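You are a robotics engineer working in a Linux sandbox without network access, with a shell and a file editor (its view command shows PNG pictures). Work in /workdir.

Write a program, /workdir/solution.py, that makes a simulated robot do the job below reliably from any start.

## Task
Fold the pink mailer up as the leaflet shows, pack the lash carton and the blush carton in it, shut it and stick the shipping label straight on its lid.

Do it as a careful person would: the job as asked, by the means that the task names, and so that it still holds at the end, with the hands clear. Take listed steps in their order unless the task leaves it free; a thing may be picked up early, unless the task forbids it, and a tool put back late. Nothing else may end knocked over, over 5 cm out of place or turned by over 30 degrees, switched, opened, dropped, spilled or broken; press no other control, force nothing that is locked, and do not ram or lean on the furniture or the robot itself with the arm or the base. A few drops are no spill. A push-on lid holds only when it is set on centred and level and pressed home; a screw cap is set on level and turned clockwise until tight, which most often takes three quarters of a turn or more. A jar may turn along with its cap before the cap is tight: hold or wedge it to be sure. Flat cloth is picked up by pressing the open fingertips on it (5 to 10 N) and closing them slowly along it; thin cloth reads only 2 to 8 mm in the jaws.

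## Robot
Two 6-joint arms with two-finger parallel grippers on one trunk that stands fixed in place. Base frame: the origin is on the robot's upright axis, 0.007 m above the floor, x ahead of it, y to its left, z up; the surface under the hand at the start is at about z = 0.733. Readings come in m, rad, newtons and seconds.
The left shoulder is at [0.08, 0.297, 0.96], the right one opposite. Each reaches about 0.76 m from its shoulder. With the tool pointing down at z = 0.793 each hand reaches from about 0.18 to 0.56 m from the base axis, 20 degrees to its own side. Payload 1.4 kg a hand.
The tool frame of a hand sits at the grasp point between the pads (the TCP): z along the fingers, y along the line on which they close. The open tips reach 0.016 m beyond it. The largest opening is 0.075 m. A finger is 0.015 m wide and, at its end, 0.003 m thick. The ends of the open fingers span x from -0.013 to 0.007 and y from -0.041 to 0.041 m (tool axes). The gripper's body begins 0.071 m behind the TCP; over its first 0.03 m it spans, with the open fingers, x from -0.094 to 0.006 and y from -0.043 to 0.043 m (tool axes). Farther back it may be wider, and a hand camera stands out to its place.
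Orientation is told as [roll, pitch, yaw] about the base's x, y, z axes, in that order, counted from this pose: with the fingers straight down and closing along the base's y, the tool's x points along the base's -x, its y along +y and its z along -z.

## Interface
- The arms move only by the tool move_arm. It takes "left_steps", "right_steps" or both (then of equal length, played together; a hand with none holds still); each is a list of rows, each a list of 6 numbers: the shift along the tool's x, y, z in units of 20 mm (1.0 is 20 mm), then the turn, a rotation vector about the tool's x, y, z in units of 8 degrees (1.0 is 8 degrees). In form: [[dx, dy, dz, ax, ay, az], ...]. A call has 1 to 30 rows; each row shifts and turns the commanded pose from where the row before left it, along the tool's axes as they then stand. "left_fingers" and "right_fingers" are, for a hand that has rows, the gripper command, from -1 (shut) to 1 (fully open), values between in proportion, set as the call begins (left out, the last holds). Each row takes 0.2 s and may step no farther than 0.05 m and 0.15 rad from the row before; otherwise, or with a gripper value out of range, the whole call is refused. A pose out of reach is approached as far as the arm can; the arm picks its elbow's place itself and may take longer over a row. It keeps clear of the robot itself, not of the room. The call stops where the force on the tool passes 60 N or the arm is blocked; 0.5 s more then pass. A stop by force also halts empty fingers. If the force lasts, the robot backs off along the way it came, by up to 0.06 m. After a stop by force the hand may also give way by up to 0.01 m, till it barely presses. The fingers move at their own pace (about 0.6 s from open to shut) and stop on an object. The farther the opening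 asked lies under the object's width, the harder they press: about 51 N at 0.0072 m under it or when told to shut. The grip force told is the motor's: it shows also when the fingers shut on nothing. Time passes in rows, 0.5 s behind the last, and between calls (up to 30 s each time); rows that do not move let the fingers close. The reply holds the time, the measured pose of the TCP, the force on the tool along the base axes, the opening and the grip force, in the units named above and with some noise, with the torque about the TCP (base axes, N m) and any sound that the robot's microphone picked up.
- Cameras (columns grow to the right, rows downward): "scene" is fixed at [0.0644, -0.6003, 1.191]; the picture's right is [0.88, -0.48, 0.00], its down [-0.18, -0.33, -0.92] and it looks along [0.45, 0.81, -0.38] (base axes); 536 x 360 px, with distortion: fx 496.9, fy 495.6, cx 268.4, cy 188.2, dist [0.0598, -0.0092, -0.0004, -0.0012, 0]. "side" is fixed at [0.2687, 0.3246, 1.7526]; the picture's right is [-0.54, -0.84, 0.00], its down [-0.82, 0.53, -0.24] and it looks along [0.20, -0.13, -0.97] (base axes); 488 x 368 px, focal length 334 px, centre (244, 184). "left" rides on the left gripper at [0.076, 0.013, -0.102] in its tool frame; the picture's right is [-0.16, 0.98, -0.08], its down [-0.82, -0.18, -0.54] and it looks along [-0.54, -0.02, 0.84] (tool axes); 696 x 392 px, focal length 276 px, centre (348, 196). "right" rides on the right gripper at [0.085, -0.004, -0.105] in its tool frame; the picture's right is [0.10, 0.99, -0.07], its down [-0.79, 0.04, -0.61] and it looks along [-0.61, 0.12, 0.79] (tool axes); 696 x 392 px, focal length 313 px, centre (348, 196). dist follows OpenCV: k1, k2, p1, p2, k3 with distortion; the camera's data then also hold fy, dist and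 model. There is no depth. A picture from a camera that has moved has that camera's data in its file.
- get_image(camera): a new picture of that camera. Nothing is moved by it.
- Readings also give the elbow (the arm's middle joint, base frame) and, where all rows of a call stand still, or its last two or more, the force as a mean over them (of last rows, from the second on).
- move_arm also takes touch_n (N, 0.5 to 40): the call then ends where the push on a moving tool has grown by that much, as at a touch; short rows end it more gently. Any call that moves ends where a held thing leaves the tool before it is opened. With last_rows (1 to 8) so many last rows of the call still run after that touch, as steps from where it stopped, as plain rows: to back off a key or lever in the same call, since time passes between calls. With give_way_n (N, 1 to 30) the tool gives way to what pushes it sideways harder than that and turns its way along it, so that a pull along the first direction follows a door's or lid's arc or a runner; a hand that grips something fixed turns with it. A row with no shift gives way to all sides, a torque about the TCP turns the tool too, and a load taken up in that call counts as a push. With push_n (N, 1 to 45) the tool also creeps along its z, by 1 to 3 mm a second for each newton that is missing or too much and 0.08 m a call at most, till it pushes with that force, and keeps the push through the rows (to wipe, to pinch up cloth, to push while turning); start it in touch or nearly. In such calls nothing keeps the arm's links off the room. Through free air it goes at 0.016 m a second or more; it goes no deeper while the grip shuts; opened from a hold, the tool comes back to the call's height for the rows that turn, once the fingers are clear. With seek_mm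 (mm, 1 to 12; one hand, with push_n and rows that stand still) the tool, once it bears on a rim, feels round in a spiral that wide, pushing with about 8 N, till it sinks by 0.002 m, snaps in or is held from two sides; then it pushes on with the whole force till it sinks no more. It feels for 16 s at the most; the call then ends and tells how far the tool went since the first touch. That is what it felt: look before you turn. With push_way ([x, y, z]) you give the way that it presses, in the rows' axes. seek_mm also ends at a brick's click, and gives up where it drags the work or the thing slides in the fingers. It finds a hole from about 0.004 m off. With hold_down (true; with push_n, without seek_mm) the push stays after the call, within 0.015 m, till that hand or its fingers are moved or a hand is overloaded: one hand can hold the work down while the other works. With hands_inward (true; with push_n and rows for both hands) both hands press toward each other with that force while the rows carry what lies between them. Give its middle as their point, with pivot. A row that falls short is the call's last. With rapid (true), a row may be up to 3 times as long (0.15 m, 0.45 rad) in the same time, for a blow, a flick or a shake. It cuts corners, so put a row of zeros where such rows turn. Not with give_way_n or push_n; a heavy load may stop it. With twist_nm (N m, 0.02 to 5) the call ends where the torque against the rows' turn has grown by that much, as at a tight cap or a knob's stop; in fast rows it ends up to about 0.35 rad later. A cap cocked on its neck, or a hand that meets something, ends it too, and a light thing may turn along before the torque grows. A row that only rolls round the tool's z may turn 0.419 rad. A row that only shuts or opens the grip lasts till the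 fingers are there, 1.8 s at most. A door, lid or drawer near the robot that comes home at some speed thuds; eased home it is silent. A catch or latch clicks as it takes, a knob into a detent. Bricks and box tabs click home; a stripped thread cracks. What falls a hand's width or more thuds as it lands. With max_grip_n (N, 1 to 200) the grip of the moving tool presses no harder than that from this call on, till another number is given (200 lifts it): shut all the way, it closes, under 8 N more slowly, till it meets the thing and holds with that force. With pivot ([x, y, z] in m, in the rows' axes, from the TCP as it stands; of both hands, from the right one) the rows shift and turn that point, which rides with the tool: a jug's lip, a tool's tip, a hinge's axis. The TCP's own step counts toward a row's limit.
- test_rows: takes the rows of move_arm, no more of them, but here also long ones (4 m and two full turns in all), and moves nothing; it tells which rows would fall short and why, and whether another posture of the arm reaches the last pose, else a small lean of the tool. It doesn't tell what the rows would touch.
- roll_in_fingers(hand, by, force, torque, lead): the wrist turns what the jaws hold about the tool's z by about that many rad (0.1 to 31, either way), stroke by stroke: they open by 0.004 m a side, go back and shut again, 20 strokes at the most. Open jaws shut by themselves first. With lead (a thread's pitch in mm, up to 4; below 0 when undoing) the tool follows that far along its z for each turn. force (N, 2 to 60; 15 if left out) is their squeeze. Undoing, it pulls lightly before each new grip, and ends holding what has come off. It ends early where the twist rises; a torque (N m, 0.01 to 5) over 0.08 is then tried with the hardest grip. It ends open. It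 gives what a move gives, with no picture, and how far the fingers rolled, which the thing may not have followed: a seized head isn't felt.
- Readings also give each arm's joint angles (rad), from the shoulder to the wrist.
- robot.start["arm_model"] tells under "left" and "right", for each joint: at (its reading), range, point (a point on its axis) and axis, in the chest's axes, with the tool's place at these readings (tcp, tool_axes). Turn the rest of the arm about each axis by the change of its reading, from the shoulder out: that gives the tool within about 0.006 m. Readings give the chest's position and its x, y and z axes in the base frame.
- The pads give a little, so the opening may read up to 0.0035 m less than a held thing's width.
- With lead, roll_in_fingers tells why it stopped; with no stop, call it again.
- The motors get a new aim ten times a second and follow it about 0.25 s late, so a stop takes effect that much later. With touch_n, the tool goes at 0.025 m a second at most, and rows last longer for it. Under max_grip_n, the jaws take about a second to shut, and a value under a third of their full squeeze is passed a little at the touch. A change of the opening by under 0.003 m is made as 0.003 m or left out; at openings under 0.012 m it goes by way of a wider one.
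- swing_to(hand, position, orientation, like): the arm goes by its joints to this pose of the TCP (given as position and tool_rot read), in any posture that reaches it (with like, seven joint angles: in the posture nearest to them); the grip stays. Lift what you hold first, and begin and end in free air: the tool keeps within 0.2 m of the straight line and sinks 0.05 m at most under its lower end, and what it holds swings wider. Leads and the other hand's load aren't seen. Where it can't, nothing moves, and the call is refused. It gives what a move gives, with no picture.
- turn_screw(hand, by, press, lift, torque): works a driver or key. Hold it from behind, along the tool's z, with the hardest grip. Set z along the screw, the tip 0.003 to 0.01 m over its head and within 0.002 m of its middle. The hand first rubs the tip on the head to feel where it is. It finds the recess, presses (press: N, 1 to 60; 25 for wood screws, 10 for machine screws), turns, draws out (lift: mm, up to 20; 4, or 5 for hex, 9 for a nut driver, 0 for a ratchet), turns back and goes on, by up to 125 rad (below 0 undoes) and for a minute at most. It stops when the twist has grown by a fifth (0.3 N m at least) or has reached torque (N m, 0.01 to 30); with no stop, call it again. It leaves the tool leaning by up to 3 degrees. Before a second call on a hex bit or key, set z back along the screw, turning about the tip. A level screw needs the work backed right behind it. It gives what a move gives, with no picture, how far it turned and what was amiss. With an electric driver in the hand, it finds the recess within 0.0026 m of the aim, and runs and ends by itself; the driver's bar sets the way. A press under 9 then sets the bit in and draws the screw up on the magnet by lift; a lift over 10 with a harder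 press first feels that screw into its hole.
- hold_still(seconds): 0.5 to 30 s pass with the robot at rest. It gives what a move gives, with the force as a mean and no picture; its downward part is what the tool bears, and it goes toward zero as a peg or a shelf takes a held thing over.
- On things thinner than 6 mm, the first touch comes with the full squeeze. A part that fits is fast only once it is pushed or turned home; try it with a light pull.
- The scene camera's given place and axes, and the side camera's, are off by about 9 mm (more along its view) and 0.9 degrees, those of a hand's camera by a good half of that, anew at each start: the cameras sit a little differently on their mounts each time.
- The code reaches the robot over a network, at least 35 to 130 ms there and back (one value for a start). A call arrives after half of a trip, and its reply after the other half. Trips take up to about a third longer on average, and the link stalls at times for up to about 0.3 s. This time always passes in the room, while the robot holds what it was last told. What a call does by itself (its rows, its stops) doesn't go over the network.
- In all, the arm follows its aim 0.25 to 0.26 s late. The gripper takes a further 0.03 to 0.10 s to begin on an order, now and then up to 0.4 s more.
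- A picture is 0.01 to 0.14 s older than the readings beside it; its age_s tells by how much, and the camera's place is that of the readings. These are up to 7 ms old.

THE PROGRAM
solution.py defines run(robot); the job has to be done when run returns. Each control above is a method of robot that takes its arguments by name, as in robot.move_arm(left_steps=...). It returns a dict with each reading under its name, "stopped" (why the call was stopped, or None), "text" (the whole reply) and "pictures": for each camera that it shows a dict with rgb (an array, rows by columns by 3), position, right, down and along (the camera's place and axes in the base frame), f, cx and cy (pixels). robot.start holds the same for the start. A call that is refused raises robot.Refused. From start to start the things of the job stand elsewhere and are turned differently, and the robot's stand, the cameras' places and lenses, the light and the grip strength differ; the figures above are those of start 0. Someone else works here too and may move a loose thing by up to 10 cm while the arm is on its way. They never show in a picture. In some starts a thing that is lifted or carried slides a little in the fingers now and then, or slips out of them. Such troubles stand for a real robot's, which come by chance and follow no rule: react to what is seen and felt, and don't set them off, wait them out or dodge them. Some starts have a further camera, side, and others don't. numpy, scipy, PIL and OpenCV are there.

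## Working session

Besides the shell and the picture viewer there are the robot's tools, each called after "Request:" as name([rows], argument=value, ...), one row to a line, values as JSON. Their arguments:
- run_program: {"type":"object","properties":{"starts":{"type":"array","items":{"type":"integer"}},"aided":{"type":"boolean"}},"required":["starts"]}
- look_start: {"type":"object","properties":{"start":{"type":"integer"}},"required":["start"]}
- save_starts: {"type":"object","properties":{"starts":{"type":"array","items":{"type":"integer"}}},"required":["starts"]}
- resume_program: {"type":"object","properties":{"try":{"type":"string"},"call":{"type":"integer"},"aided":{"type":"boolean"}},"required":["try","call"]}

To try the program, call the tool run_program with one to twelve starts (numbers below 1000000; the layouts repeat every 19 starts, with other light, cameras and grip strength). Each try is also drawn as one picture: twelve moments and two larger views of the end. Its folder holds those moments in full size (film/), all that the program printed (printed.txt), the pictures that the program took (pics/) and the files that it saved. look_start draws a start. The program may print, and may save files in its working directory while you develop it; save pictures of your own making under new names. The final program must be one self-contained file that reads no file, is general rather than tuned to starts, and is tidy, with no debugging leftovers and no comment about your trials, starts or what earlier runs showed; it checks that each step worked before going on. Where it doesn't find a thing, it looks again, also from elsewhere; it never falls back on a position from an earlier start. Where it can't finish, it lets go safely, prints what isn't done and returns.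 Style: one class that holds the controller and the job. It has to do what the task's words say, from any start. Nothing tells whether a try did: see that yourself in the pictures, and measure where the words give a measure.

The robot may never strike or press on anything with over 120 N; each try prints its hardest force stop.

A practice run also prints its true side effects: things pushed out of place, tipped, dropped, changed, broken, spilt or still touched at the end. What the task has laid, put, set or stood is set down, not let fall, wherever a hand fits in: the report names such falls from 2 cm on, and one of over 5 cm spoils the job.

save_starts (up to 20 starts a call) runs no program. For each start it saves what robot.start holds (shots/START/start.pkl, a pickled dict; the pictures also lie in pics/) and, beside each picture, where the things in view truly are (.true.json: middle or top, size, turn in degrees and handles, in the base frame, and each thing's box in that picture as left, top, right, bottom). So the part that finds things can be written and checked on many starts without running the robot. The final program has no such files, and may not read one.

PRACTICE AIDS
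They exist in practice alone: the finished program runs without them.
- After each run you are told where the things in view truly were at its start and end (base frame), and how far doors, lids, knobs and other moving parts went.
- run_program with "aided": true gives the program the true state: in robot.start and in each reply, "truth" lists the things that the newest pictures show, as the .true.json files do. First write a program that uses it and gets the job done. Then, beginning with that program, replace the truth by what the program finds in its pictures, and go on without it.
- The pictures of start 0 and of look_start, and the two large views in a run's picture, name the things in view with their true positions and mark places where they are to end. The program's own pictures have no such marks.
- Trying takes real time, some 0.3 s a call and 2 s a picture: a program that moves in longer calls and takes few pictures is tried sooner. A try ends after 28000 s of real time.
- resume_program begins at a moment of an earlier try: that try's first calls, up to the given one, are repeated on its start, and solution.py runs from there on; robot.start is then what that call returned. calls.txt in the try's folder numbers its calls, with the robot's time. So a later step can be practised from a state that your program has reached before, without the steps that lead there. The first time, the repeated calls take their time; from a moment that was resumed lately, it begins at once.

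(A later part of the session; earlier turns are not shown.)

```bash
cd /workdir
python3 - <<'E'
s=open('rep.py').read()
s=s.replace("s.rest=(s.peak-13*D)*(.5+.09*s.relax);","s.neg=np.maximum(np.minimum(s.neg,(q+13*D)*.6),np.minimum(0,(q-16*D)*.6)); pk=np.maximum(s.peak,13*D-s.neg/.6); s.rest=(s.peak-13*D)*(.5+.09*s.relax)+s.neg;")
s=s.replace("(1-np.exp(-(s.peak-13*D)/.5)))/(s.peak-(s.peak-13*D)*.5)","(1-np.exp(-(pk-13*D)/.5)))/(pk-(pk-13*D)*.5)")
s=s.replace("KEYS=('peak','relax','rest','aim','grip','cmd')","KEYS=('peak','relax','rest','aim','grip','cmd','neg'); neg=0")
open('rep.py','w').write(s)
s=open('src/f_lid.py').read()
a=s.index('    def fold_wing'); b=s.index('    def fold_tuck')
s=s[:a]+'''    def behind_wing(self, hand, lid, angle, push=0, gap=3, radius=41, width=66, y=168):
        """The path point at which a hand's open jaws are astride the wing, with the rear finger on its outside."""
        frame = folded({"back": 90, "lid": lid + 2.5 * push * np.cos(angle * DEG), "left wing": angle})["left wing"]
        force = frame[:3, :3] @ [-push * max(0, 0.4 - angle / 200) * (radius > 0), 0, push]
        return self.near(hand, carry(frame, (-87.2 - radius, y + angle / 12, -gap)), slant(42, 0), (1, 0, 0), force, (0, width / 2, 0))

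    def raise_lid(self, hand):
        """Pushes the lid upright from behind."""
        lid = self.angles["lid"]
        point = lambda angle, push, gap, radius=-12: self.behind_wing(hand, angle, 0, push, gap, radius, y=190)
        self.move(fingers={hand: 66}, speed=200, **{hand: [self.turned(hand), point(lid, 0, 25, 85), point(lid, 0, 20)]}); status(self, "at", hand)
        self.move(speed=100, **{hand: [point(lid / 2, 3, 3), point(0, 4, 3), point(9, 4, 3)]}); status(self, "pushed", hand)
        self.move(**{hand: [point(0, 0, 20), point(0, 0, 25, 85)]}); status(self, "off", hand)

    def fold_wing(self, hand):
        """Pushes a wing round with one finger and squeezes it on the lid, so that it springs back to square."""
        point = lambda *args: self.behind_wing(hand, self.angles["lid"], *args)
        self.move(fingers={hand: 66}, speed=200, **{hand: [self.turned(hand), point(0, 0, 22, 85), point(0, 0, 20)]}); status(self, "at", hand); snap(self, "t")
        self.move(speed=100, **{hand: [point(a, 4) for a in (15, 40, 65, 90)]}); status(self, 90, hand); snap(self, "t")
        self.move(speed=100, **{hand: [point(a, 3) for a in (115, 135)]}); status(self, 135, hand); snap(self, "t f")
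        self.move(fingers={hand: 0}, squeeze=200, **{hand: [point(a, 0, 2, 38, w) for a, w in ((135, 50), (145, 26), (170, 10), (170, 10))]}); status(self, 170, hand); snap(self, "t")
        self.move(fingers={hand: 66}, **{hand: [point(170, 0, 2, 38, 10), point(150, 0, 2, 34, 36), point(120, 0, 2, 34, 66), point(80, 0, 40, 34, 66), self.turned(hand), self.aside(hand)]}); status(self, "off", hand)

'''+s[b:]
s=s.replace('''    def hold_front_wall''','''    def turned(self, hand):
        """A path point beside the tray, half way round from aside to the hand's pose at the wing."""
        return self.near(hand, (-190, 20, 130), slant(45, 0))

    def hold_front_wall''')
open('src/f_lid.py','w').write(s)
s=open('dev/e10.py').read()
s=s.replace("(j.hold_front_wall('right'),j.fold_wing('left')","(j.hold_front_wall('right'),j.raise_lid('left'),relocate(j),j.fold_wing('left')")
open('dev/e10.py','w').write(s)
s=open('src/f_pack.py').read()
s=s.replace("(lean, -0.4 * (size[0] - size[1]))","(lean, 8 - 0.55 * (size[0] - size[1]))")
s=s.replace('''        for a in (0, -20, -40, -50, -60):
            self.move(speed=100, **{hand: [point(a, 3.5)]}); status(self, a, hand)
''','''        self.move(speed=100, **{hand: [point(a, 3.5) for a in (0, -20, -40, -50, -60, -60)]}); status(self, "back", hand)
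''')
open('src/f_pack.py','w').write(s)
E
./m.sh ridges n=9 x=438 y=6 yaw=-90 | ./g.sh | grep -vE "\] (over|grip|up|hold|90|135|45|88|50|68|70|72|held|behind) "
```

```text
[5 30.8] back l[-44 128 115] F[-2 -7 3] w0.0 box[-0 2 0] -0 l=-52 | 
[6 33.7] off l[-179 -48 122] F[ 2 -1 1] w0.0 box[-1 2 0] -0 l=-26 | 
[21 53.8] in l[ 5 3 15] F[1 2 1] w48.0  l=-25 | L.pad>lash_carton:2
[22 54.7] down l[ 6 2 12] F[1 1 2] w48.0  l=-25 | L.pad>lash_carton:2
[23 56.4] out l[ 5 1 94] F[-2 -2 -1] w56.0  l=-25 | L.pad>lash_carton:2
    lash [26.  1. 12.] -179 0
    blush [-277.  203.    9.] -42 0
[38 72.8] in l[-48 4 16] F[-0 1 2] w49.9 box[-1 -0 0] -0 l=-25 | L.pad>blush_carton:2 L.fin>left_inner:1
[39 73.7] down l[-43 2 12] F[-3 -3 3] w49.9  l=-25 | L.fin>left_inner:1 L.pad>blush_carton:2
[40 75.4] out l[-42 2 93] F[-1 -1 -1] w58.0  l=-25 | L.pad>blush_carton:2 L.fin>back:0
    lash [26.  1. 12.] -179 0
    blush [-52.  -1.  12.] -89 0
[47 88.3] at l[-75 140 120] F[-1 9 1] w66.0 box[-0 3 0] -0 l=-19 | L.fin>left_wing:2
[48 89.8] pushed l[-80 75 126] F[-2 11 1] w65.6 box[-3 0 3] 2 tilt3 llw=12 l=7 tf=-3 | L.fin>left_wing:7 R.j5>tuck:4 
[49 91.5] off l[-168 115 134] F[ 2 -8 -1] w66.0 box[-2 1 0] 0 l=-4 | R.j5>tuck:2 L.fin>left_wing:3
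[51 97.6] at l[-126 114 109] F[-1 7 0] w66.0  l=-4 | 
[54 101.3] 170 l[-59 54 125] F[-7 -5 1] w7.1 box[1 0 0] -1 llw=170 | 
[55 107.4] off l[-179 -48 120] F[-2 5 1] w66.0 box[1 1 0] -1 llw=97 l=-6 | 
[62 119.6] at r[129 116 109] F[ 3 11 1] w66.0 box[0 2 0] 0 llw=96 l=-6 | 
[65 123.3] 170 r[ 62 56 126] F[ 6 -5 1] w6.8 box[-0 2 0] 0 llw=96 rlw=170 | 
[66 129.4] off r[181 -49 120] F[3 5 1] w66.0 box[-0 2 0] 0 llw=96 l=-6 rlw=97 | 
[68 131.9] at r[ 55 71 203] F[ 3 -14 -7] w36.0  llw=96 l=-6 rlw=97 BENT{'r': 6} | 
[72 139.5] off r[ 74 6 227] F[-3 3 0] w36.0 box[ 0 -0 0] -1 llw=95 l=-4 rlw=97 tf=46 | 
[83 152.9] bent r[ 26 45 151] F[ 4 -11 4] w66.1 box[-1 -3 0] 2 llw=95 l=9 rlw=96 tf=122 | 
[89 160.9] shut r[ 26 -46 58] F[-1 3 9] w70.1 box[-1 -4 0] 2 llw=94 l=92 rlw=95 tf=88 | 
[91 169.4] off r[ 23 -53 124] F[ 1 -0 -2] w70.0 box[-1 -4 0] 2 llw=94 l=92 rlw=95 tf=88 | 
took 13 s
```

```bash
cd /workdir && sed -i 's/point(0, 4, 3), point(9, 4, 3)/point(0, 4, 3), point(7, 4, 3)/' src/f_lid.py && ./build.sh dev/e10.py dev/chain.py && cat > t32.py <<'E'
import os; os.environ['SOL']='/workdir/solution.py'
import rep,pickle
from opt import points,carry,np,cv2,level_pose,DEG
S=rep.S; C={}; cur=[]
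play=rep.Rep.play
def p(s,t,to=None):
    play(s,t,to)
    for h in S.SIDE:
        P=points(h,s.frame(h),s.grip[h])[0]-[0,0,s.z*1e3]; P=P[P[:,2]<230]; cur.append(np.c_[P,np.full(len(P),S.SIDE[h])])
    P=np.concatenate([carry(s.frame(int(s.m.geom(n).bodyid[0])),V) for n,V in s.verts if n.split('#')[0] in S.PANELS])-[0,0,s.z*1e3]; cur.append(np.c_[P,P[:,0]*0])
rep.Rep.play=p
def keep(j,tag): C[tag]=np.unique((np.concatenate(cur)/[5,5,5,1]).round(),axis=0)*[5,5,5,1]; cur.clear()
S.keep=keep; S.dprint=lambda *a:None
r,j=rep.trial(n=9,x=440,y=40,yaw=-90,k=11,clear=1); r,j=rep.trial('ridges',n=9,x=438,y=6,yaw=-90); pickle.dump(C,open('st/sweep.pk','wb')); print(list(C),j.angles['lid'])
E
python3 t32.py; cat > t33.py <<'E'
from opt import *
import pickle
C=pickle.load(open('st/sweep.pk','rb')); I=[]
px=lambda P:np.int32(np.c_[(550-np.array(P)[:,1])/2.4,(850-np.array(P)[:,0])/2.4])
for g in (['front'],['back'],['crease','rears','rside'],['lears','lside'],['ridges','lean','wing1','wing2','tuck'],['shut']):
    im=np.full((300,500,3),255,np.uint8); P=np.concatenate([C[k] for k in g])
    for v in range(-600,900,100):
        a=px([(v,v)])[0]; cv2.line(im,(a[0],0),(a[0],300),(220,)*3); cv2.line(im,(0,a[1]),(500,a[1]),(220,)*3); cv2.putText(im,str(v),(a[0]-12,296),0,.35,(0,0,0)); cv2.putText(im,str(v),(0,a[1]),0,.35,(0,0,0))
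    for s,z,c in((0,230,(200,150,255)),(-1,95,(120,220,120)),(-1,75,(0,130,0)),(1,95,(255,210,180)),(1,28,(255,0,0))):
        q=px(P[(P[:,3]==s)&(P[:,2]<=z)]); q=q[(q>=0).all(1)&(q<[499,299]).all(1)]
        for d in((0,0),(0,1),(1,0),(1,1)): im[q[:,1]+d[0],q[:,0]+d[1]]=c
    for n in range(19):
        t=rep.layout(n)['shipping label']; F=level_pose(*np.array(t['centre'])*1e3,t['yaw']*DEG)
        cv2.polylines(im,[px(carry(F,[(x,y,0) for x,y in((30,-42),(30,-20),(60,-20),(60,99),(-60,99),(-60,-20),(-30,-20),(-30,-42))]))],True,(0,0,0)); cv2.putText(im,str(n),tuple(px(carry(F,[(-50,0,0)]))[0]),0,.35,(0,0,255))
    cv2.putText(im,' '.join(g),(30,14),0,.5,(0,0,0)); I.append(im)
rep.sheet(I,'v/a.png',3)
E
python3 t33.py
```

```text
['front', 'back', 'poseR', 'crease', 'rears', 'rside', 'swap', 'lears', 'lside', 'tray', 'ridges', 'lean', 'lash', 'blush', 'wing1', 'wing2', 'tuck', 'shut'] 91.30596215335073
```

View /workdir/v/a.png

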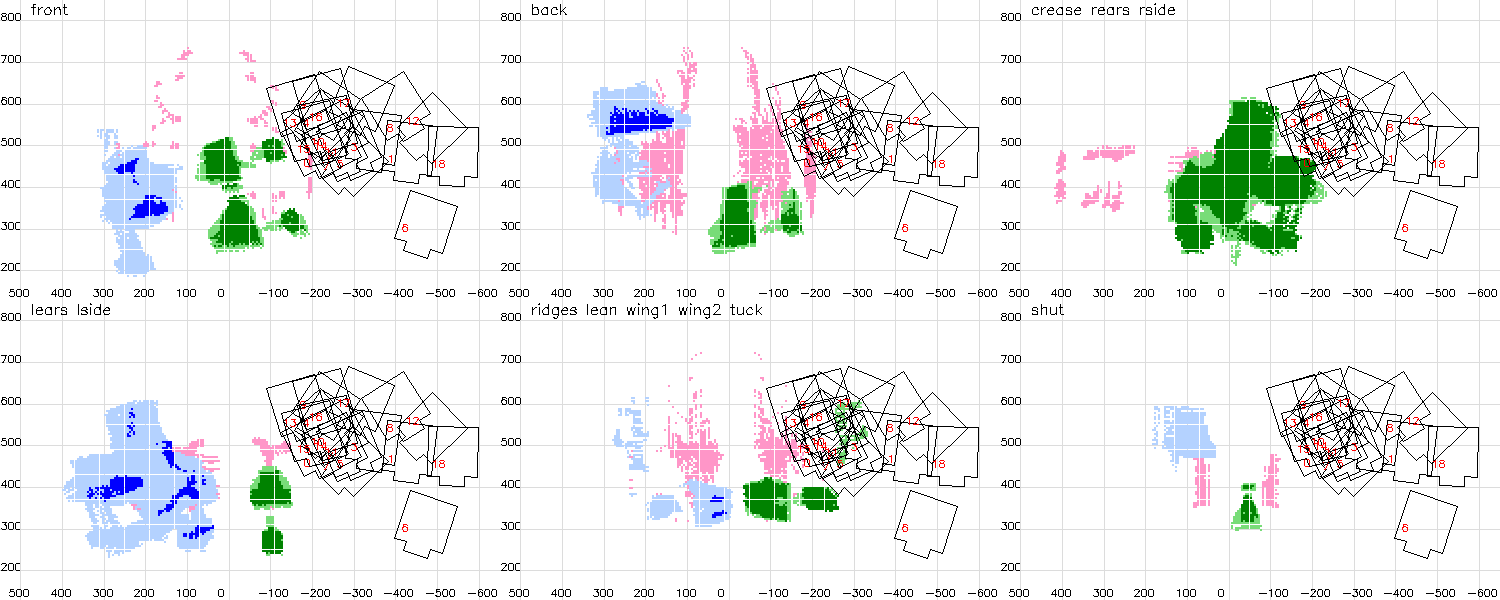

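```bash
cd /workdir && python3 - <<'E'
s=open('dev/e10.py').read()
s=s.replace("level_pose(420,170,j.table,-92*DEG)","P(j,'r',420,170,-2)").replace("level_pose(420,0,j.table,-88*DEG)","P(j,'l',420,0,2)")
s=s.replace("def steps(j):","""def P(j,k,*v):
    x,y,d=(j.robot.opt.get(k+a,b) for a,b in zip('xyd',v)); return level_pose(x,y,j.table,(d-90)*DEG)
def steps(j):""")
s=s.replace("        f(); t in","        if t in('lash','blush') and j.robot.opt.get('clear'): continue\n        f(); t in")
open('dev/e10.py','w').write(s)
E
./build.sh dev/e10.py dev/chain.py; cp solution.py st/sol.py; cat > grid.py <<'E'
"""run the local model over many option sets; terse summaries"""
import os,re,itertools,io,contextlib; os.environ['SOL']='/workdir/st/sol.py'; os.environ['OMP_NUM_THREADS']=os.environ['OPENBLAS_NUM_THREADS']='1'
import rep,numpy as np,multiprocessing as mp
S=rep.S
def one(a):
    tag,o,keys=a; b=io.StringIO()
    with contextlib.redirect_stdout(b): r,j=rep.trial(tag,nokeep=1,**o)
    t=b.getvalue(); A=S.true_angles(j.robot.T); f=[]
    f+=sorted({m[0][0]+'G@'+m[1] for m in [(g,l.split()[2]) for l in t.split('\n') for g in re.findall(r'(left|right)_GUARD',l)]})
    g=[int(x) for x in re.findall(r'GHOST:(\d+)',t)]; f+=[f'ghost{max(g)}'] if g and max(g)>6 else []
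    for h in 'lr':
        g=[int(x) for x in re.findall(f"'{h}': (\\d+)",t)]; f+=[f'{h}B{max(g)}'] if g and max(g)>7 else []
    f+=sorted({m for m in re.findall(r'([LR]\.\w+>(?:R\.\w+|label_feeder)|[LR]\.(?:j4|j5|fore|wrist|cam|stalk)>\w+):(?:[3-9]|\d\d)',t)})
    e=re.search(r'^(.*) \w*Error(.*)',t,re.M); f+=['ERR '+re.sub(r':\d+|command <|move <|<lambda>|<experiment','',e[1])[:40]+e[2][:50]] if e else []
    return ' '.join('%.0f'%A[k] for k in keys)+' '+' '.join(f)
def grid(tag,keys,fixed,**axes):
    C=list(itertools.product(*axes.values()))
    with mp.Pool(2) as p:
        for c,r in zip(C,p.imap(one,[(tag,{**fixed,**dict(zip(axes,c))},keys) for c in C])): print(*c,'|',r,flush=True)
E
time python3 -c "
from grid import *
grid(None,['front','back','lid'],dict(n=9,clear=1,k=3),x=(380,410,440,470),y=(-40,40,120),yaw=(-105,-90,-75))"
```

```text
380 -40 -105 | 80 82 4 rG@by rG@over rG@pinch
380 -40 -90 | 78 76 11 lG@50 lG@before lG@grip lG@in lG@under rG@by rG@pinch R.j5>lid
380 -40 -75 | 80 73 13 lG@50 lG@V lG@before lG@grip lG@in lG@under ghost19 L.cam>left_inner R.j5>right_wing
380 40 -105 | 80 82 4 rG@by rG@over rG@pinch
380 40 -90 | 77 70 16 lG@50 lG@before lG@grip lG@in lG@under rG@by rG@pinch
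380 40 -75 | 78 73 14 lG@50 lG@V lG@before lG@grip lG@in lG@under lB15 L.cam>left_inner L.cam>left_outer R.j5>lid
380 120 -105 | 41 -0 -0 rG@by rG@over rG@pinch lB8 L.cam>left_inner ERR command <move <hold_lid < ("the left hand can't reach [549. 175. 814.]")
380 120 -90 | 78 80 6 lG@50 lG@before lG@grip lG@in lG@under rG@by rG@pinch
380 120 -75 | 79 75 12 lG@50 lG@before lG@grip lG@in lG@under lB23 R.j5>lid
410 -40 -105 | 77 82 4 
410 -40 -90 | 78 81 5 R.j5>lid
410 -40 -75 | 76 82 3 lG@50 lG@before lG@grip lG@in lG@under ghost18 R.j5>lid R.j5>right_wing
410 40 -105 | 79 82 4 lB12 L.cam>left_inner L.cam>left_top
410 40 -90 | 77 82 4 R.j5>lid
410 40 -75 | 77 80 6 lG@50 lG@before lG@grip lG@in lG@under L.cam>left_inner R.j5>lid
410 120 -105 | 78 82 4 lB14 L.cam>left_inner
410 120 -90 | 77 82 4 
410 120 -75 | 77 82 4 lG@50 lG@before lG@grip lG@in lG@under lB9
440 -40 -105 | 79 75 12 lB19 L.cam>left_inner L.cam>left_outer L.cam>left_top
440 -40 -90 | 77 82 4 R.j5>lid R.j5>right_wing
440 -40 -75 | 80 72 15 lG@before lG@grip lG@in lG@under ghost15 L.cam>left_inner R.j5>lid
440 40 -105 | 79 81 5 lB18 L.cam>left_inner L.cam>left_outer L.cam>left_top
440 40 -90 | 77 82 4 L.cam>left_inner R.j5>lid
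440 40 -75 | 77 82 4 lG@before lG@grip lG@in lG@under R.j5>right_wing
440 120 -105 | 77 82 4 lB19 L.cam>left_inner
440 120 -90 | 78 82 4 
440 120 -75 | 77 82 4 lG@before lG@grip lG@in lG@under R.j5>lid
470 -40 -105 | 62 -0 -0 lB18 L.cam>left_inner L.cam>left_top ERR command <move <hold_lid < ("the left hand can't reach [620.  21. 824.]")
470 -40 -90 | 77 82 4 R.j5>lid
470 -40 -75 | 80 77 9 ghost12 lB27 L.cam>left_inner R.j5>lid
470 40 -105 | 77 82 5 lB20 L.cam>left_inner L.cam>left_outer
470 40 -90 | 77 82 4 L.cam>left_inner R.j5>lid
470 40 -75 | 77 82 4 R.j5>right_wing
470 120 -105 | 77 82 5 lB24
470 120 -90 | 78 80 6 lB8 L.cam>left_inner
470 120 -75 | 77 82 4 L.cam>left_inner R.j5>lid
real	3m0.126s
user	5m44.998s
sys	0m0.379s
```

```bash
cd /workdir && python3 - <<'E'
from opt import *
import rep,pickle
print([k for k in rep.layout(11) if 'mailer' not in k])
I=[]
for n in (10,11,15,1,5,16):
    s=pickle.load(open(f'shots/{n}/start.pkl','rb')); T=rep.layout(n); j=J(true_box(T))
    v=dict(s['pictures']['scene']); v['eye']=camera_pose(v); t=j.trace_blank(v,j.box); print(n,j.box[:3,3],t is not None)
    if t: v['eye']=j.box@t[0]
    im,seen=j.top_view(v,v['rgb'],j.table,2); im=(im*seen[...,None])[...,::-1].copy()
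    for x in(600,650,700,750): im[x//2,::3]=(0,0,255)
    for y in range(-200,501,100): im[::3,(y+800)//2]=(255,0,0) if y else (0,0,0)
    I.append(im[::-1,::-1][50:420,120:620])
rep.sheet(I,'v/a.png',3)
E
```

```text
['lash carton', 'blush carton', 'shipping label', 'label feeder']
10 [301.  164.  747.6] True
11 [342.  224.  745.6] True
15 [354.   31.  741.6] True
1 [480.  -71.  749.6] True
5 [424.   62.  735.6] True
16 [403.   27.  746.6] True
```

View /workdir/v/a.png

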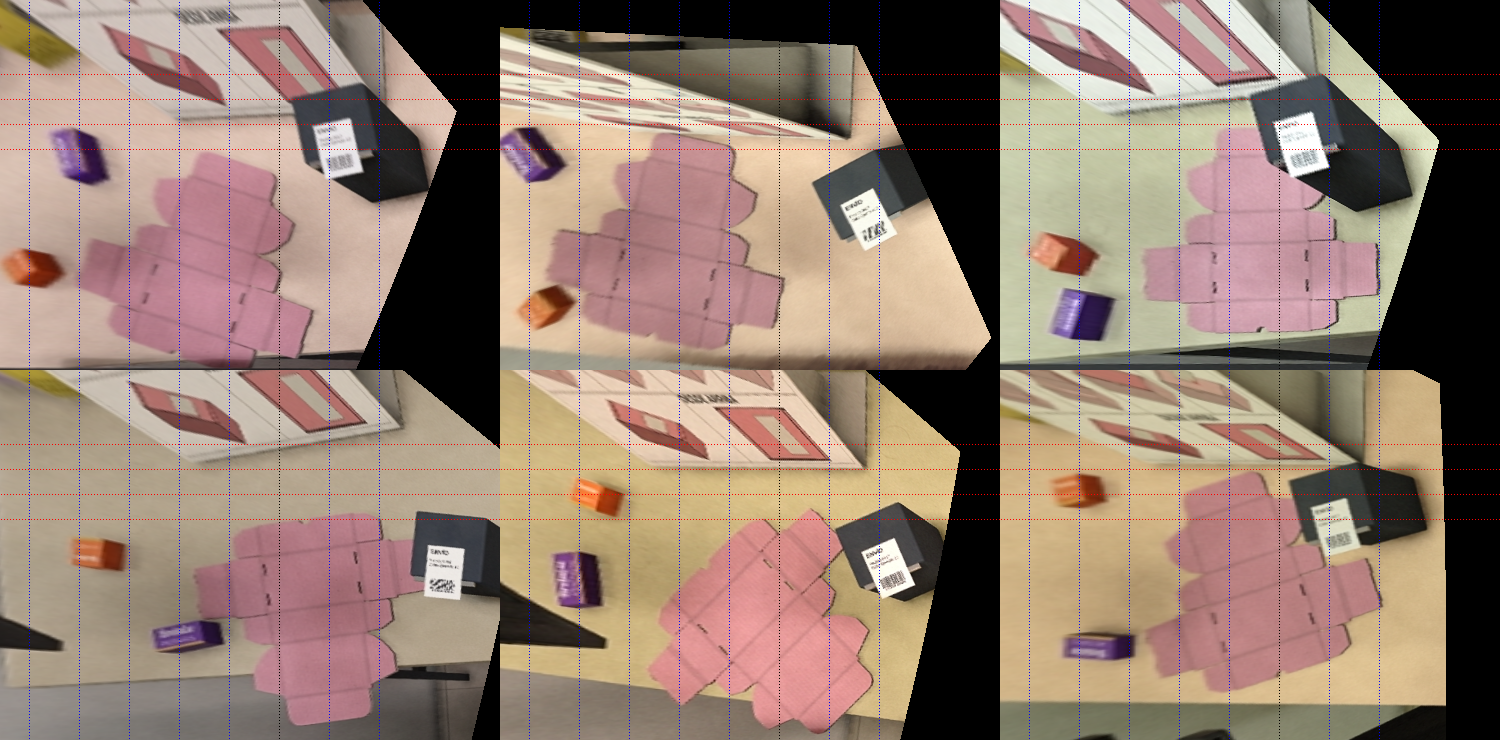

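```bash
cd /workdir && ls runs | grep -v "start9$" | tr '\n' ' '; cat > src/d_plan.py <<'E'

    # ---------------------------------------------------------------- making room

    def drag_blank(self, *targets):
        """Slides the flat blank through poses under one fingertip of each hand."""
        swing = wrap(yaw_of(targets[-1]) - yaw_of(self.box))
        poses = [between(a, b, share) for a, b in zip((self.box, *targets), targets) for share in (1 / 3, 2 / 3, 1)]
        down, along, up = {}, {}, {}
        for hand, side in SIDE.items():
            point = lambda place, z=0, push=(0, 0, 0): spot(BASE, place + [0, 0, z], hand_rot(-22 * side, (300 - place[0]) / 12, -20 * side), push)
            start = carry(self.box, HUB) + turn(2, -swing / 2) @ [0, 80 * side, 0]
            places = [start] + [carry(frame @ invert(self.box), start) for frame in poses]
            down[hand] = [point(start, 60), point(start, 8), point(start), point(start, push=(0, 0, -6))]
            along[hand] = [point(b, push=1.5 * unit(b - a) - [0, 0, 6]) for a, b in zip(places, places[1:])]
            up[hand] = [point(places[-1]), point(places[-1], 60)]
        self.move(fingers={hand: 0 for hand in SIDE}, speed=200, **down); status(self, "down", *SIDE)
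        self.move(speed=80, **along); self.box = targets[-1]; status(self, "dragged", *SIDE)
        self.move(**up)

    def bring_blank(self, target):
        """Drags the flat blank to a pose; a wide turn is made stroke by stroke, a little nearer to the robot."""
        for _ in range(7):
            swing = wrap(yaw_of(target) - yaw_of(self.box))
            shift = carry(target, HUB) - carry(self.box, HUB)
            if abs(swing) < 4 * DEG and np.linalg.norm(shift) < 14:
                return
            about = lambda angle: level_pose(*(carry(target, HUB) - [35, 0, 0]), yaw_of(self.box) + angle) @ pose(-HUB)
            if abs(swing) > 70 * DEG:
                self.drag_blank(about(np.sign(swing) * 5 * DEG), about(np.sign(swing) * 65 * DEG))
            elif abs(swing) > 15 * DEG:
                self.drag_blank(about(swing / 2), target)
            else:
                self.drag_blank(target)
            relocate(self)
        raise RuntimeError("the flat mailer could not be slid into place")

E
cat > dev/e20.py <<'E'
def experiment(j,tag):
    if tag is None:
        j.calibrate(); j.gauge=j.box@invert(true_box(j.robot.T)); keep(j,'cal'); dprint(j.sights,j.fit.cost,(j.box-true_box(j.robot.T))[:3,3])
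    n=j.robot.n
    if abs(wrap(yaw_of(j.box)+90*DEG))<1.5 and not j.robot.rep:
        j.drag_blank(P(j,'f',430,115,-3)); relocate(j); j.look('scene'); j.look('left'); return
    j.bring_blank(P(j,'f',420,115,-3)); keep(j,'flat')
E
./build.sh dev/e10.py dev/e20.py; for n in 1 11; do python3 rep.py n=$n clear=1 nokeep=1 | ./g.sh; done; sed -i "s/j.look('side')/j.look('side' if 'side' in j.fixed_eye else 'scene')/" dev/devlib.py dev/e10.py; ./build.sh dev/e10.py dev/e20.py
```

```text
002_start0 003_start0 003_start15 004_start15 005_start15 015_start12 015_start18 057_start28 057_start47 bring_blank:620 <experiment:1128 NameError("name 'HUB' is not defined")
took 0 s
bring_blank:620 <experiment:1128 NameError("name 'HUB' is not defined")
took 0 s
```

```bash
cd /workdir && sed -i 's/^# Its panels: the one/HUB = np.array([0, 45, CARD])\n\n&/' src/a_head.py && python3 - <<'E'
s=open('src/a_head.py').read().replace("(9, -113)]]\n\nHUB","(9, -113)]]\nHUB"); open('src/a_head.py','w').write(s)
E
./build.sh dev/e10.py dev/e20.py; for n in 1 11; do python3 rep.py n=$n clear=1 nokeep=1 | ./g.sh; done
```

```text
[1 3.1] down l[64 -9 5] F[-0 -2 7] w0.0 r[-60 97 4] F[ 1 -1 7] w0.0 box[-0 0 -0] -0 | 
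[2 8.0] dragged l[ 53 -16 3] F[-5 -4 6] w0.0 r[-54 97 5] F[8 8 7] w0.0 box[-37 8 -0] -36 | 
[5 11.4] down l[ 25 -29 5] F[-1 -0 7] w0.0 r[-29 121 4] F[-1 -1 7] w0.0 box[-0 0 -0] -0 | 
[6 13.7] dragged l[ 14 -35 4] F[-7 -1 6] w0.0 r[-19 118 5] F[11 3 7] w0.0 box[-39 7 -0] -44 | 
[9 17.1] down l[ -5 -33 5] F[-1 -0 7] w0.0 r[ 1 126 4] F[-1 -1 7] w0.0 box[-0 -0 -0] -0 | 
[10 19.4] dragged l[-18 -34 4] F[-7 2 6] w0.0 r[ 10 120 5] F[12 -1 8] w0.0 box[-41 11 -0] -48 | 
[13 22.6] down l[-28 -28 5] F[-1 0 7] w0.0 r[ 26 122 4] F[-1 -0 7] w0.0 box[ 0 -0 -0] -0 | 
[14 24.9] dragged l[-42 -24 4] F[-7 5 6] w0.0 r[ 33 113 5] F[11 -5 8] w0.0 box[-44 17 -0] -50 | 
[17 28.1] down l[-46 -18 5] F[-1 1 7] w0.0 r[ 45 113 4] F[-2 0 7] w0.0 box[-0 -0 -0] -0 | 
[18 30.6] dragged l[-58 -11 4] F[-5 6 6] w0.0 r[ 50 102 5] F[10 -8 8] w0.0 box[-43 19 -0] -50 | 
[21 34.0] down l[-63 -2 5] F[-1 1 7] w0.0 r[63 96 4] F[-1 0 7] w0.0 box[-0 0 -0] -0 | 
[22 36.9] dragged l[-73 7 5] F[-4 5 6] w0.0 r[63 85 5] F[ 8 -14 7] w0.0 box[-35 -6 -0] -50 | 
[25 40.3] down l[-69 9 5] F[-1 1 7] w0.0 r[71 85 4] F[-1 1 7] w0.0 box[-0 -0 -0] -0 | 
[26 42.8] dragged l[-78 17 5] F[-3 2 6] w0.0 r[69 73 5] F[ 6 -12 8] w0.0 box[-28 -9 -0] -36 | 
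bring_blank:632 <experiment:1129 RuntimeError('the flat mailer could not be slid into place')
took 12 s
[1 3.5] down l[-79 35 4] F[0 1 7] w0.0 r[81 59 4] F[-2 2 7] w0.0 box[-0 -0 -0] 0 | 
[2 5.8] dragged l[-89 35 5] F[-4 -5 8] w0.0 r[75 52 5] F[-3 1 7] w0.0 box[-21 -13 -0] -4 | 
[5 8.8] down l[-78 38 5] F[0 1 7] w0.0 r[82 53 5] F[-1 2 7] w0.0 box[-0 0 -0] 0 | 
[6 9.9] dragged l[-87 37 5] F[-4 -4 8] w0.0 r[74 45 5] F[-1 -4 7] w0.0 box[-12 -5 -0] -3 | 
took 2 s
```

```bash
cd /workdir && python3 - <<'E'
s=open('src/d_plan.py').read()
a=s.index('    def drag_blank'); b=s.index('    def bring_blank')
s=s[:a]+'''    def drag_blank(self, *targets):
        """Slides the flat blank through poses under one fingertip of each hand."""
        midway = yaw_of(between(self.box, targets[-1], 0.5))
        poses = [self.box] + [between(a, b, i / 3) for a, b in zip((self.box, *targets), targets) for i in (1, 2, 3)]
        down, along = {}, {}
        for hand, side in SIDE.items():
            ray = (HUB + turn(2, -midway) @ [0, side * out, 0] for out in range(140, 0, -10))
            touch = next(p for p in ray if cv2.pointPolygonTest(np.float32(OUTLINE), p[:2], True) > 16)

            def point(frame, z=0, push=(0, 0, 0)):
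                place = carry(frame, touch + [0, 0, z])
                rot = hand_rot(-15 * side, (330 - place[0]) / 14, 0)
                return spot(BASE, place, rot @ turn(2, 0.35 * side - wrap(yaw_of(frame) - midway)), push)

            down[hand] = [point(self.box, z) for z in (60, 8, 0)] + [point(self.box, 0, (0, 0, -5))]
            along[hand] = [point(b, 0, 2.2 * unit(carry(b, touch) - carry(a, touch)) - [0, 0, 5])
                           for a, b in zip(poses, poses[1:])]
        self.move(fingers={hand: 0 for hand in SIDE}, speed=200, **down); status(self, "down", *SIDE)
        self.move(speed=100, **along); self.box = targets[-1]; status(self, "dragged", *SIDE)
        lag = {hand: (self.tip(hand) - self.goal[hand][0])[:2, 3] for hand in SIDE}
        self.move(**{hand: [(pose((*lag[hand], z)) @ self.goal[hand][0], SLACK) for z in (0, 60)] for hand in SIDE})

'''+s[b:]
open('src/d_plan.py','w').write(s)
E
./build.sh dev/e10.py dev/e20.py; for n in 1 11; do python3 rep.py n=$n clear=1 nokeep=1 | ./g.sh | grep -v down; done
```

```text
[2 8.0] dragged l[105 -46 3] F[-5 -3 5] w0.0 r[-80 112 5] F[6 9 5] w0.0 box[-28 8 -0] -11 | 
[6 15.5] dragged l[-13 -93 3] F[-5 3 5] w0.0 r[ 12 189 5] F[10 -0 5] w0.0 box[3 2 0] -18 | 
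[10 23.0] dragged l[-112 -38  3] F[-3 5 5] w0.0 r[ 81 108 5] F[ 9 -12 4] w0.0 box[-0 -8 0] -11 | 
[14 27.9] dragged l[-139 28  4] F[1 6 6] w0.0 r[129 65 5] F[ 4 -7 5] w0.0 box[ 1 1 -0] -1 | 
took 7 s
[2 5.4] dragged l[-139 26  4] F[-2 -4 6] w0.0 r[129 63 5] F[-0 -5 6] w0.0 box[-7 -5 -0] -1 | 
took 2 s
```

Request:
run_program(starts=[11,10,5,1], aided=true)

```text
start 11: the program ran to its end; ended at 30 s after 28 calls; force stops 0; side effects: none; picture: runs/082_start11/film.png
truly, at the start (base frame, m): pink mailer middle [0.342, 0.224, 0.747], turned -103.0 degrees; lash carton middle [0.593, 0.473, 0.754], turned 39.0 degrees; pink mailer inside top [0.346, 0.223, 0.749], turned -103.0 degrees; blush carton middle [0.294, 0.443, 0.754], turned 48.0 degrees; shipping label middle [0.499, -0.273, 0.821], turned -63.0 degrees; pink mailer right inner wall middle [0.299, 0.03, 0.747], turned to 0.0 degrees (shut 90.0, open 0.0); pink mailer right wall top middle [0.306, 0.063, 0.747], turned to 0.0 degrees (shut 90.0, open 0.0); pink mailer right outer wall middle [0.314, 0.097, 0.747], turned to -0.0 degrees (shut 90.0, open 0.0); pink mailer right front ear middle [0.231, 0.126, 0.747], turned to -0.0 degrees (shut 90.0, open 0.0); pink mailer front wall middle [0.256, 0.243, 0.747], turned to 0.0 degrees (shut 90.0, open 0.0); pink mailer left front ear middle [0.284, 0.36, 0.747], turned to -0.0 degrees (shut 90.0, open 0.0); pink mailer right back ear middle [0.401, 0.088, 0.747], turned to 0.0 degrees (shut 90.0, open 0.0); pink mailer left outer wall middle [0.37, 0.351, 0.747], turned to -0.0 degrees (shut 90.0, open 0.0); pink mailer left wall top middle [0.378, 0.385, 0.747], turned to 0.0 degrees (shut 90.0, open 0.0); pink mailer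 left inner wall middle [0.385, 0.419, 0.747], turned to 0.0 degrees (shut 90.0, open 0.0); pink mailer back wall middle [0.428, 0.205, 0.747], turned to -0.0 degrees (shut 90.0, open 0.0)
truly, at the end (base frame, m): pink mailer middle [0.36, 0.185, 0.747], turned -96.0 degrees; lash carton middle [0.593, 0.473, 0.754], turned 39.0 degrees; pink mailer inside top [0.364, 0.185, 0.749], turned -96.0 degrees; blush carton middle [0.294, 0.443, 0.754], turned 48.0 degrees; shipping label middle [0.499, -0.273, 0.821], turned -63.0 degrees; pink mailer left back ear middle [0.459, 0.295, 0.747], turned to -0.0 degrees (shut 90.0, open 0.0); pink mailer right back ear middle [0.433, 0.057, 0.747], turned to 0.0 degrees (shut 90.0, open 0.0); pink mailer left outer wall middle [0.373, 0.314, 0.747], turned to 0.1 degrees (shut 90.0, open 0.0); pink mailer right lid wing middle [0.522, 0.057, 0.747], turned to 0.0 degrees (shut 90.0, open 0.0); pink mailer left wall top middle [0.377, 0.349, 0.747], turned to 0.3 degrees (shut 90.0, open 0.0); pink mailer left inner wall middle [0.381, 0.383, 0.748], turned to 0.1 degrees (shut 90.0, open 0.0); pink mailer back wall middle [0.447, 0.176, 0.747], turned to 0.0 degrees (shut 90.0, open 0.0); pink mailer left lid wing middle [0.545, 0.276, 0.747], turned to 0.0 degrees (shut 90.0, open 0.0); pink mailer right wall top middle [0.342, 0.021, 0.747], turned to -0.0 degrees (shut 90.0, open 0.0); pink mailer right inner wall middle [0.339, -0.013, 0.747], turned to 0.0 degrees (shut 90.0, open 0.0); pink mailer right outer wall middle [0.346, 0.056, 0.747], turned to 0.0 degrees (shut 90.0, open 0.0)
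truly, parts that move: pink mailer right inner wall turns from 90 (shut) to 0 (open) degrees: 0 at the start, 0 to 0 on the way, 0 at the end; pink mailer right wall top turns from 90 (shut) to 0 (open) degrees: 0 at the start, 0 to 0 on the way, -0 at the end; pink mailer right outer wall turns from 90 (shut) to 0 (open) degrees: -0 at the start, -0 to -0 on the way, 0 at the end; pink mailer right front ear turns from 90 (shut) to 0 (open) degrees: -0 at the start, -0 to -0 on the way, -0 at the end; pink mailer front wall turns from 90 (shut) to 0 (open) degrees: 0 at the start, 0 to 0 on the way, 0 at the end; pink mailer left front ear turns from 90 (shut) to 0 (open) degrees: -0 at the start, -0 to -0 on the way, -0 at the end; pink mailer right back ear turns from 90 (shut) to 0 (open) degrees: 0 at the start, 0 to 0 on the way, 0 at the end; pink mailer left outer wall turns from 90 (shut) to 0 (open) degrees: -0 at the start, -0 to 0.1 on the way, 0.1 at the end

start 10: the program ran to its end; ended at 32 s after 28 calls; force stops 0; side effects: none; picture: runs/082_start10/film.png
truly, at the start (base frame, m): pink mailer middle [0.301, 0.164, 0.749], turned -108.0 degrees; lash carton middle [0.575, 0.371, 0.756], turned 18.0 degrees; pink mailer inside top [0.305, 0.163, 0.751], turned -108.0 degrees; blush carton middle [0.356, 0.461, 0.757], turned -146.0 degrees; shipping label middle [0.512, -0.244, 0.823], turned -78.0 degrees; pink mailer right wall top middle [0.25, 0.007, 0.749], turned to 0.0 degrees (shut 90.0, open 0.0); pink mailer right outer wall middle [0.26, 0.04, 0.749], turned to -0.0 degrees (shut 90.0, open 0.0); pink mailer left front ear middle [0.256, 0.305, 0.749], turned to -0.0 degrees (shut 90.0, open 0.0);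 pink mailer right inner wall middle [0.239, -0.025, 0.749], turned to 0.0 degrees (shut 90.0, open 0.0); pink mailer right back ear middle [0.346, 0.023, 0.749], turned to 0.0 degrees (shut 90.0, open 0.0); pink mailer left outer wall middle [0.341, 0.288, 0.749], turned to -0.0 degrees (shut 90.0, open 0.0); pink mailer left wall top middle [0.352, 0.321, 0.749], turned to 0.0 degrees (shut 90.0, open 0.0); pink mailer front wall middle [0.217, 0.191, 0.749], turned to 0.0 degrees (shut 90.0, open 0.0); pink mailer left inner wall middle [0.363, 0.353, 0.749], turned to 0.0 degrees (shut 90.0, open 0.0); pink mailer right front ear middle [0.181, 0.077, 0.749], turned to -0.0 degrees (shut 90.0, open 0.0); pink mailer left back ear middle [0.42, 0.251, 0.749], turned to 0.0 degrees (shut 90.0, open 0.0)
truly, at the end (base frame, m): pink mailer middle [0.315, 0.156, 0.749], turned -105.0 degrees; lash carton middle [0.575, 0.371, 0.756], turned 18.0 degrees; pink mailer inside top [0.319, 0.155, 0.751], turned -105.0 degrees; blush carton middle [0.356, 0.461, 0.757], turned -146.0 degrees; shipping label middle [0.512, -0.244, 0.823], turned -78.0 degrees; pink mailer left back ear middle [0.43, 0.249, 0.749], turned to -0.0 degrees (shut 90.0, open 0.0); pink mailer right lid wing middle [0.455, 0.004, 0.749], turned to 0.0 degrees (shut 90.0, open 0.0); pink mailer left outer wall middle [0.349, 0.281, 0.749], turned to -0.0 degrees (shut 90.0, open 0.0); pink mailer left wall top middle [0.358, 0.315, 0.749], turned to 0.4 degrees (shut 90.0, open 0.0); pink mailer right back ear middle [0.367, 0.017, 0.749], turned to 0.0 degrees (shut 90.0, open 0.0); pink mailer left inner wall middle [0.367, 0.348, 0.75], turned to 0.0 degrees (shut 90.0, open 0.0); pink mailer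 left lid wing middle [0.512, 0.217, 0.749], turned to 0.0 degrees (shut 90.0, open 0.0); pink mailer left front ear middle [0.262, 0.294, 0.749], turned to 0.0 degrees (shut 90.0, open 0.0); pink mailer back wall middle [0.4, 0.133, 0.749], turned to 0.0 degrees (shut 90.0, open 0.0); pink mailer right wall top middle [0.272, -0.003, 0.749], turned to 0.0 degrees (shut 90.0, open 0.0); pink mailer right outer wall middle [0.281, 0.03, 0.749], turned to 0.0 degrees (shut 90.0, open 0.0)
truly, parts that move: pink mailer right wall top turns from 90 (shut) to 0 (open) degrees: 0 at the start, 0 to 0 on the way, 0 at the end; pink mailer right outer wall turns from 90 (shut) to 0 (open) degrees: -0 at the start, -0 to -0 on the way, 0 at the end; pink mailer left front ear turns from 90 (shut) to 0 (open) degrees: -0 at the start, -0 to -0 on the way, 0 at the end; pink mailer right inner wall turns from 90 (shut) to 0 (open) degrees: 0 at the start, 0 to 0 on the way, -0 at the end; pink mailer right back ear turns from 90 (shut) to 0 (open) degrees: 0 at the start, 0 to 0 on the way, 0 at the end; pink mailer left outer wall turns from 90 (shut) to 0 (open) degrees: -0 at the start, -0 to -0 on the way, -0 at the end; pink mailer left wall top turns from 90 (shut) to 0 (open) degrees: 0 at the start, 0 to 0.4 on the way, 0.4 at the end; pink mailer front wall turns from 90 (shut) to 0 (open) degrees: 0 at the start, 0 to 0 on the way, 0 at the end

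start 5: the program ran to its end; ended at 68 s after 50 calls; force stops 0; side effects: none; picture: runs/082_start5/film.png
truly, at the start (base frame, m): pink mailer middle [0.424, 0.062, 0.737], turned 134.0 degrees; lash carton middle [0.475, 0.383, 0.744], turned 7.0 degrees; pink mailer inside top [0.421, 0.059, 0.738], turned 134.0 degrees; blush carton middle [0.636, 0.342, 0.745], turned -109.0 degrees; shipping label middle [0.467, -0.303, 0.81], turned -67.0 degrees; pink mailer lid middle [0.299, -0.06, 0.737], turned to -0.0 degrees (shut 90.0, open 0.0); pink mailer back wall middle [0.361, 0.0, 0.737], turned to -0.0 degrees (shut 90.0, open 0.0); pink mailer left lid wing middle [0.376, -0.139, 0.737], turned to 0.0 degrees (shut 90.0, open 0.0); pink mailer tuck flap middle [0.24, -0.118, 0.737], turned to -0.0 degrees (shut 90.0, open 0.0); pink mailer left back ear middle [0.446, -0.084, 0.737], turned to 0.0 degrees (shut 90.0, open 0.0); pink mailer right lid wing middle [0.222, 0.018, 0.737], turned to 0.0 degrees (shut 90.0, open 0.0); pink mailer right back ear middle [0.278, 0.087, 0.737], turned to 0.0 degrees (shut 90.0, open 0.0); pink mailer right inner wall middle [0.285, 0.204, 0.737], turned to 0.0 degrees (shut 90.0, open 0.0); pink mailer right wall top middle [0.309, 0.18, 0.737], turned to -0.0 degrees (shut 90.0, open 0.0); pink mailer left outer wall middle [0.515, -0.031, 0.737], turned to -0.0 degrees (shut 90.0, open 0.0); pink mailer right outer wall middle [0.333, 0.155, 0.737], turned to -0.0 degrees (shut 90.0, open 0.0)
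truly, at the end (base frame, m): pink mailer middle [0.426, 0.105, 0.737], turned -99.0 degrees; lash carton middle [0.475, 0.383, 0.744], turned 7.0 degrees; pink mailer inside top [0.43, 0.105, 0.738], turned -99.0 degrees; blush carton middle [0.636, 0.342, 0.745], turned -109.0 degrees; shipping label middle [0.467, -0.303, 0.81], turned -67.0 degrees; pink mailer right back ear middle [0.493, -0.027, 0.737], turned to 0.0 degrees (shut 90.0, open 0.0); pink mailer left wall top middle [0.452, 0.268, 0.737], turned to 0.2 degrees (shut 90.0, open 0.0); pink mailer left outer wall middle [0.447, 0.233, 0.737], turned to 0.0 degrees (shut 90.0, open 0.0); pink mailer right outer wall middle [0.405, -0.023, 0.737], turned to -0.0 degrees (shut 90.0, open 0.0); pink mailer left inner wall middle [0.458, 0.302, 0.737], turned to 0.0 degrees (shut 90.0, open 0.0); pink mailer right wall top middle [0.4, -0.058, 0.737], turned to 0.1 degrees (shut 90.0, open 0.0); pink mailer left back ear middle [0.531, 0.21, 0.737], turned to 0.1 degrees (shut 90.0, open 0.0); pink mailer right inner wall middle [0.394, -0.091, 0.737], turned to 0.0 degrees (shut 90.0, open 0.0); pink mailer left front ear middle [0.36, 0.237, 0.737], turned to 0.0 degrees (shut 90.0, open 0.0); pink mailer right lid wing middle [0.581, -0.032, 0.737], turned to 0.1 degrees (shut 90.0, open 0.0); pink mailer back wall middle [0.513, 0.091, 0.737], turned to 0.0 degrees (shut 90.0, open 0.0)
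truly, parts that move: pink mailer lid turns from 90 (shut) to 0 (open) degrees: -0 at the start, -0 to -0 on the way, 0 at the end; pink mailer back wall turns from 90 (shut) to 0 (open) degrees: -0 at the start, -0 to 0.1 on the way, 0 at the end; pink mailer left lid wing turns from 90 (shut) to 0 (open) degrees: 0 at the start, 0 to 0.1 on the way, 0.1 at the end; pink mailer tuck flap turns from 90 (shut) to 0 (open) degrees: -0 at the start, -0 to 0.3 on the way, 0.3 at the end; pink mailer left back ear turns from 90 (shut) to 0 (open) degrees: 0 at the start, 0 to 0.1 on the way, 0.1 at the end; pink mailer right lid wing turns from 90 (shut) to 0 (open) degrees: 0 at the start, 0 to 0.1 on the way, 0.1 at the end; pink mailer right back ear turns from 90 (shut) to 0 (open) degrees: 0 at the start, 0 to 0.1 on the way, 0 at the end; pink mailer right inner wall turns from 90 (shut) to 0 (open) degrees: 0 at the start, 0 to 0 on the way, 0 at the end

start 1: the program ran to its end; ended at 80 s after 63 calls; force stops 0; side effects: order lashes on the floor; picture: runs/082_start1/film.png
truly, at the start (base frame, m): pink mailer middle [0.48, -0.071, 0.751], turned 98.0 degrees; lash carton middle [0.362, 0.16, 0.759], turned -79.0 degrees; pink mailer inside top [0.476, -0.072, 0.753], turned 98.0 degrees; blush carton middle [0.524, 0.339, 0.758], turned 86.0 degrees; shipping label middle [0.455, -0.429, 0.825], turned -96.0 degrees; pink mailer lid middle [0.307, -0.094, 0.751], turned to -0.0 degrees (shut 90.0, open 0.0); pink mailer tuck flap middle [0.225, -0.105, 0.751], turned to -0.0 degrees (shut 90.0, open 0.0); pink mailer left lid wing middle [0.321, -0.204, 0.751], turned to 0.0 degrees (shut 90.0, open 0.0); pink mailer back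 wall middle [0.393, -0.083, 0.751], turned to -0.0 degrees (shut 90.0, open 0.0); pink mailer right back ear middle [0.378, 0.036, 0.751], turned to 0.0 degrees (shut 90.0, open 0.0); pink mailer right lid wing middle [0.292, 0.015, 0.751], turned to 0.0 degrees (shut 90.0, open 0.0); pink mailer left back ear middle [0.41, -0.202, 0.751], turned to 0.0 degrees (shut 90.0, open 0.0); pink mailer right inner wall middle [0.453, 0.126, 0.751], turned to 0.0 degrees (shut 90.0, open 0.0); pink mailer right wall top middle [0.458, 0.092, 0.751], turned to 0.0 degrees (shut 90.0, open 0.0); pink mailer right outer wall middle [0.463, 0.058, 0.751], turned to -0.0 degrees (shut 90.0, open 0.0); pink mailer left outer wall middle [0.497, -0.2, 0.751], turned to -0.0 degrees (shut 90.0, open 0.0)
truly, at the end (base frame, m): pink mailer middle [0.424, 0.106, 0.751], turned -98.0 degrees; lash carton middle [0.22, 0.2, 0.032], turned 161.0 degrees; pink mailer inside top [0.428, 0.105, 0.753], turned -98.0 degrees; blush carton middle [0.479, 0.383, 0.758], turned 16.0 degrees; shipping label middle [0.455, -0.429, 0.825], turned -96.0 degrees; pink mailer right back ear middle [0.493, -0.025, 0.751], turned to 0.0 degrees (shut 90.0, open 0.0); pink mailer left outer wall middle [0.443, 0.235, 0.751], turned to 0.0 degrees (shut 90.0, open 0.0); pink mailer left wall top middle [0.448, 0.269, 0.751], turned to 0.1 degrees (shut 90.0, open 0.0); pink mailer right outer wall middle [0.406, -0.023, 0.751], turned to -0.0 degrees (shut 90.0, open 0.0); pink mailer left inner wall middle [0.453, 0.303, 0.751], turned to 0.0 degrees (shut 90.0, open 0.0); pink mailer left back ear middle [0.527, 0.212, 0.751], turned to 0.1 degrees (shut 90.0, open 0.0); pink mailer right wall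 top middle [0.401, -0.057, 0.751], turned to 0.2 degrees (shut 90.0, open 0.0); pink mailer right inner wall middle [0.396, -0.091, 0.751], turned to 0.1 degrees (shut 90.0, open 0.0); pink mailer right lid wing middle [0.582, -0.028, 0.751], turned to 0.1 degrees (shut 90.0, open 0.0); pink mailer left front ear middle [0.356, 0.237, 0.751], turned to 0.1 degrees (shut 90.0, open 0.0); pink mailer back wall middle [0.512, 0.093, 0.751], turned to -0.0 degrees (shut 90.0, open 0.0)
truly, parts that move: pink mailer lid turns from 90 (shut) to 0 (open) degrees: -0 at the start, -0 to -0 on the way, 0 at the end; pink mailer tuck flap turns from 90 (shut) to 0 (open) degrees: -0 at the start, -0 to -0 on the way, 0 at the end; pink mailer left lid wing turns from 90 (shut) to 0 (open) degrees: 0 at the start, 0 to 0 on the way, 0 at the end; pink mailer back wall turns from 90 (shut) to 0 (open) degrees: -0 at the start, -0 to -0 on the way, -0 at the end; pink mailer right back ear turns from 90 (shut) to 0 (open) degrees: 0 at the start, 0 to 0.2 on the way, 0 at the end; pink mailer right lid wing turns from 90 (shut) to 0 (open) degrees: 0 at the start, 0 to 0.1 on the way, 0.1 at the end; pink mailer left back ear turns from 90 (shut) to 0 (open) degrees: 0 at the start, 0 to 0.1 on the way, 0.1 at the end; pink mailer right inner wall turns from 90 (shut) to 0 (open) degrees: 0 at the start, 0 to 0.1 on the way, 0.1 at the end
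```

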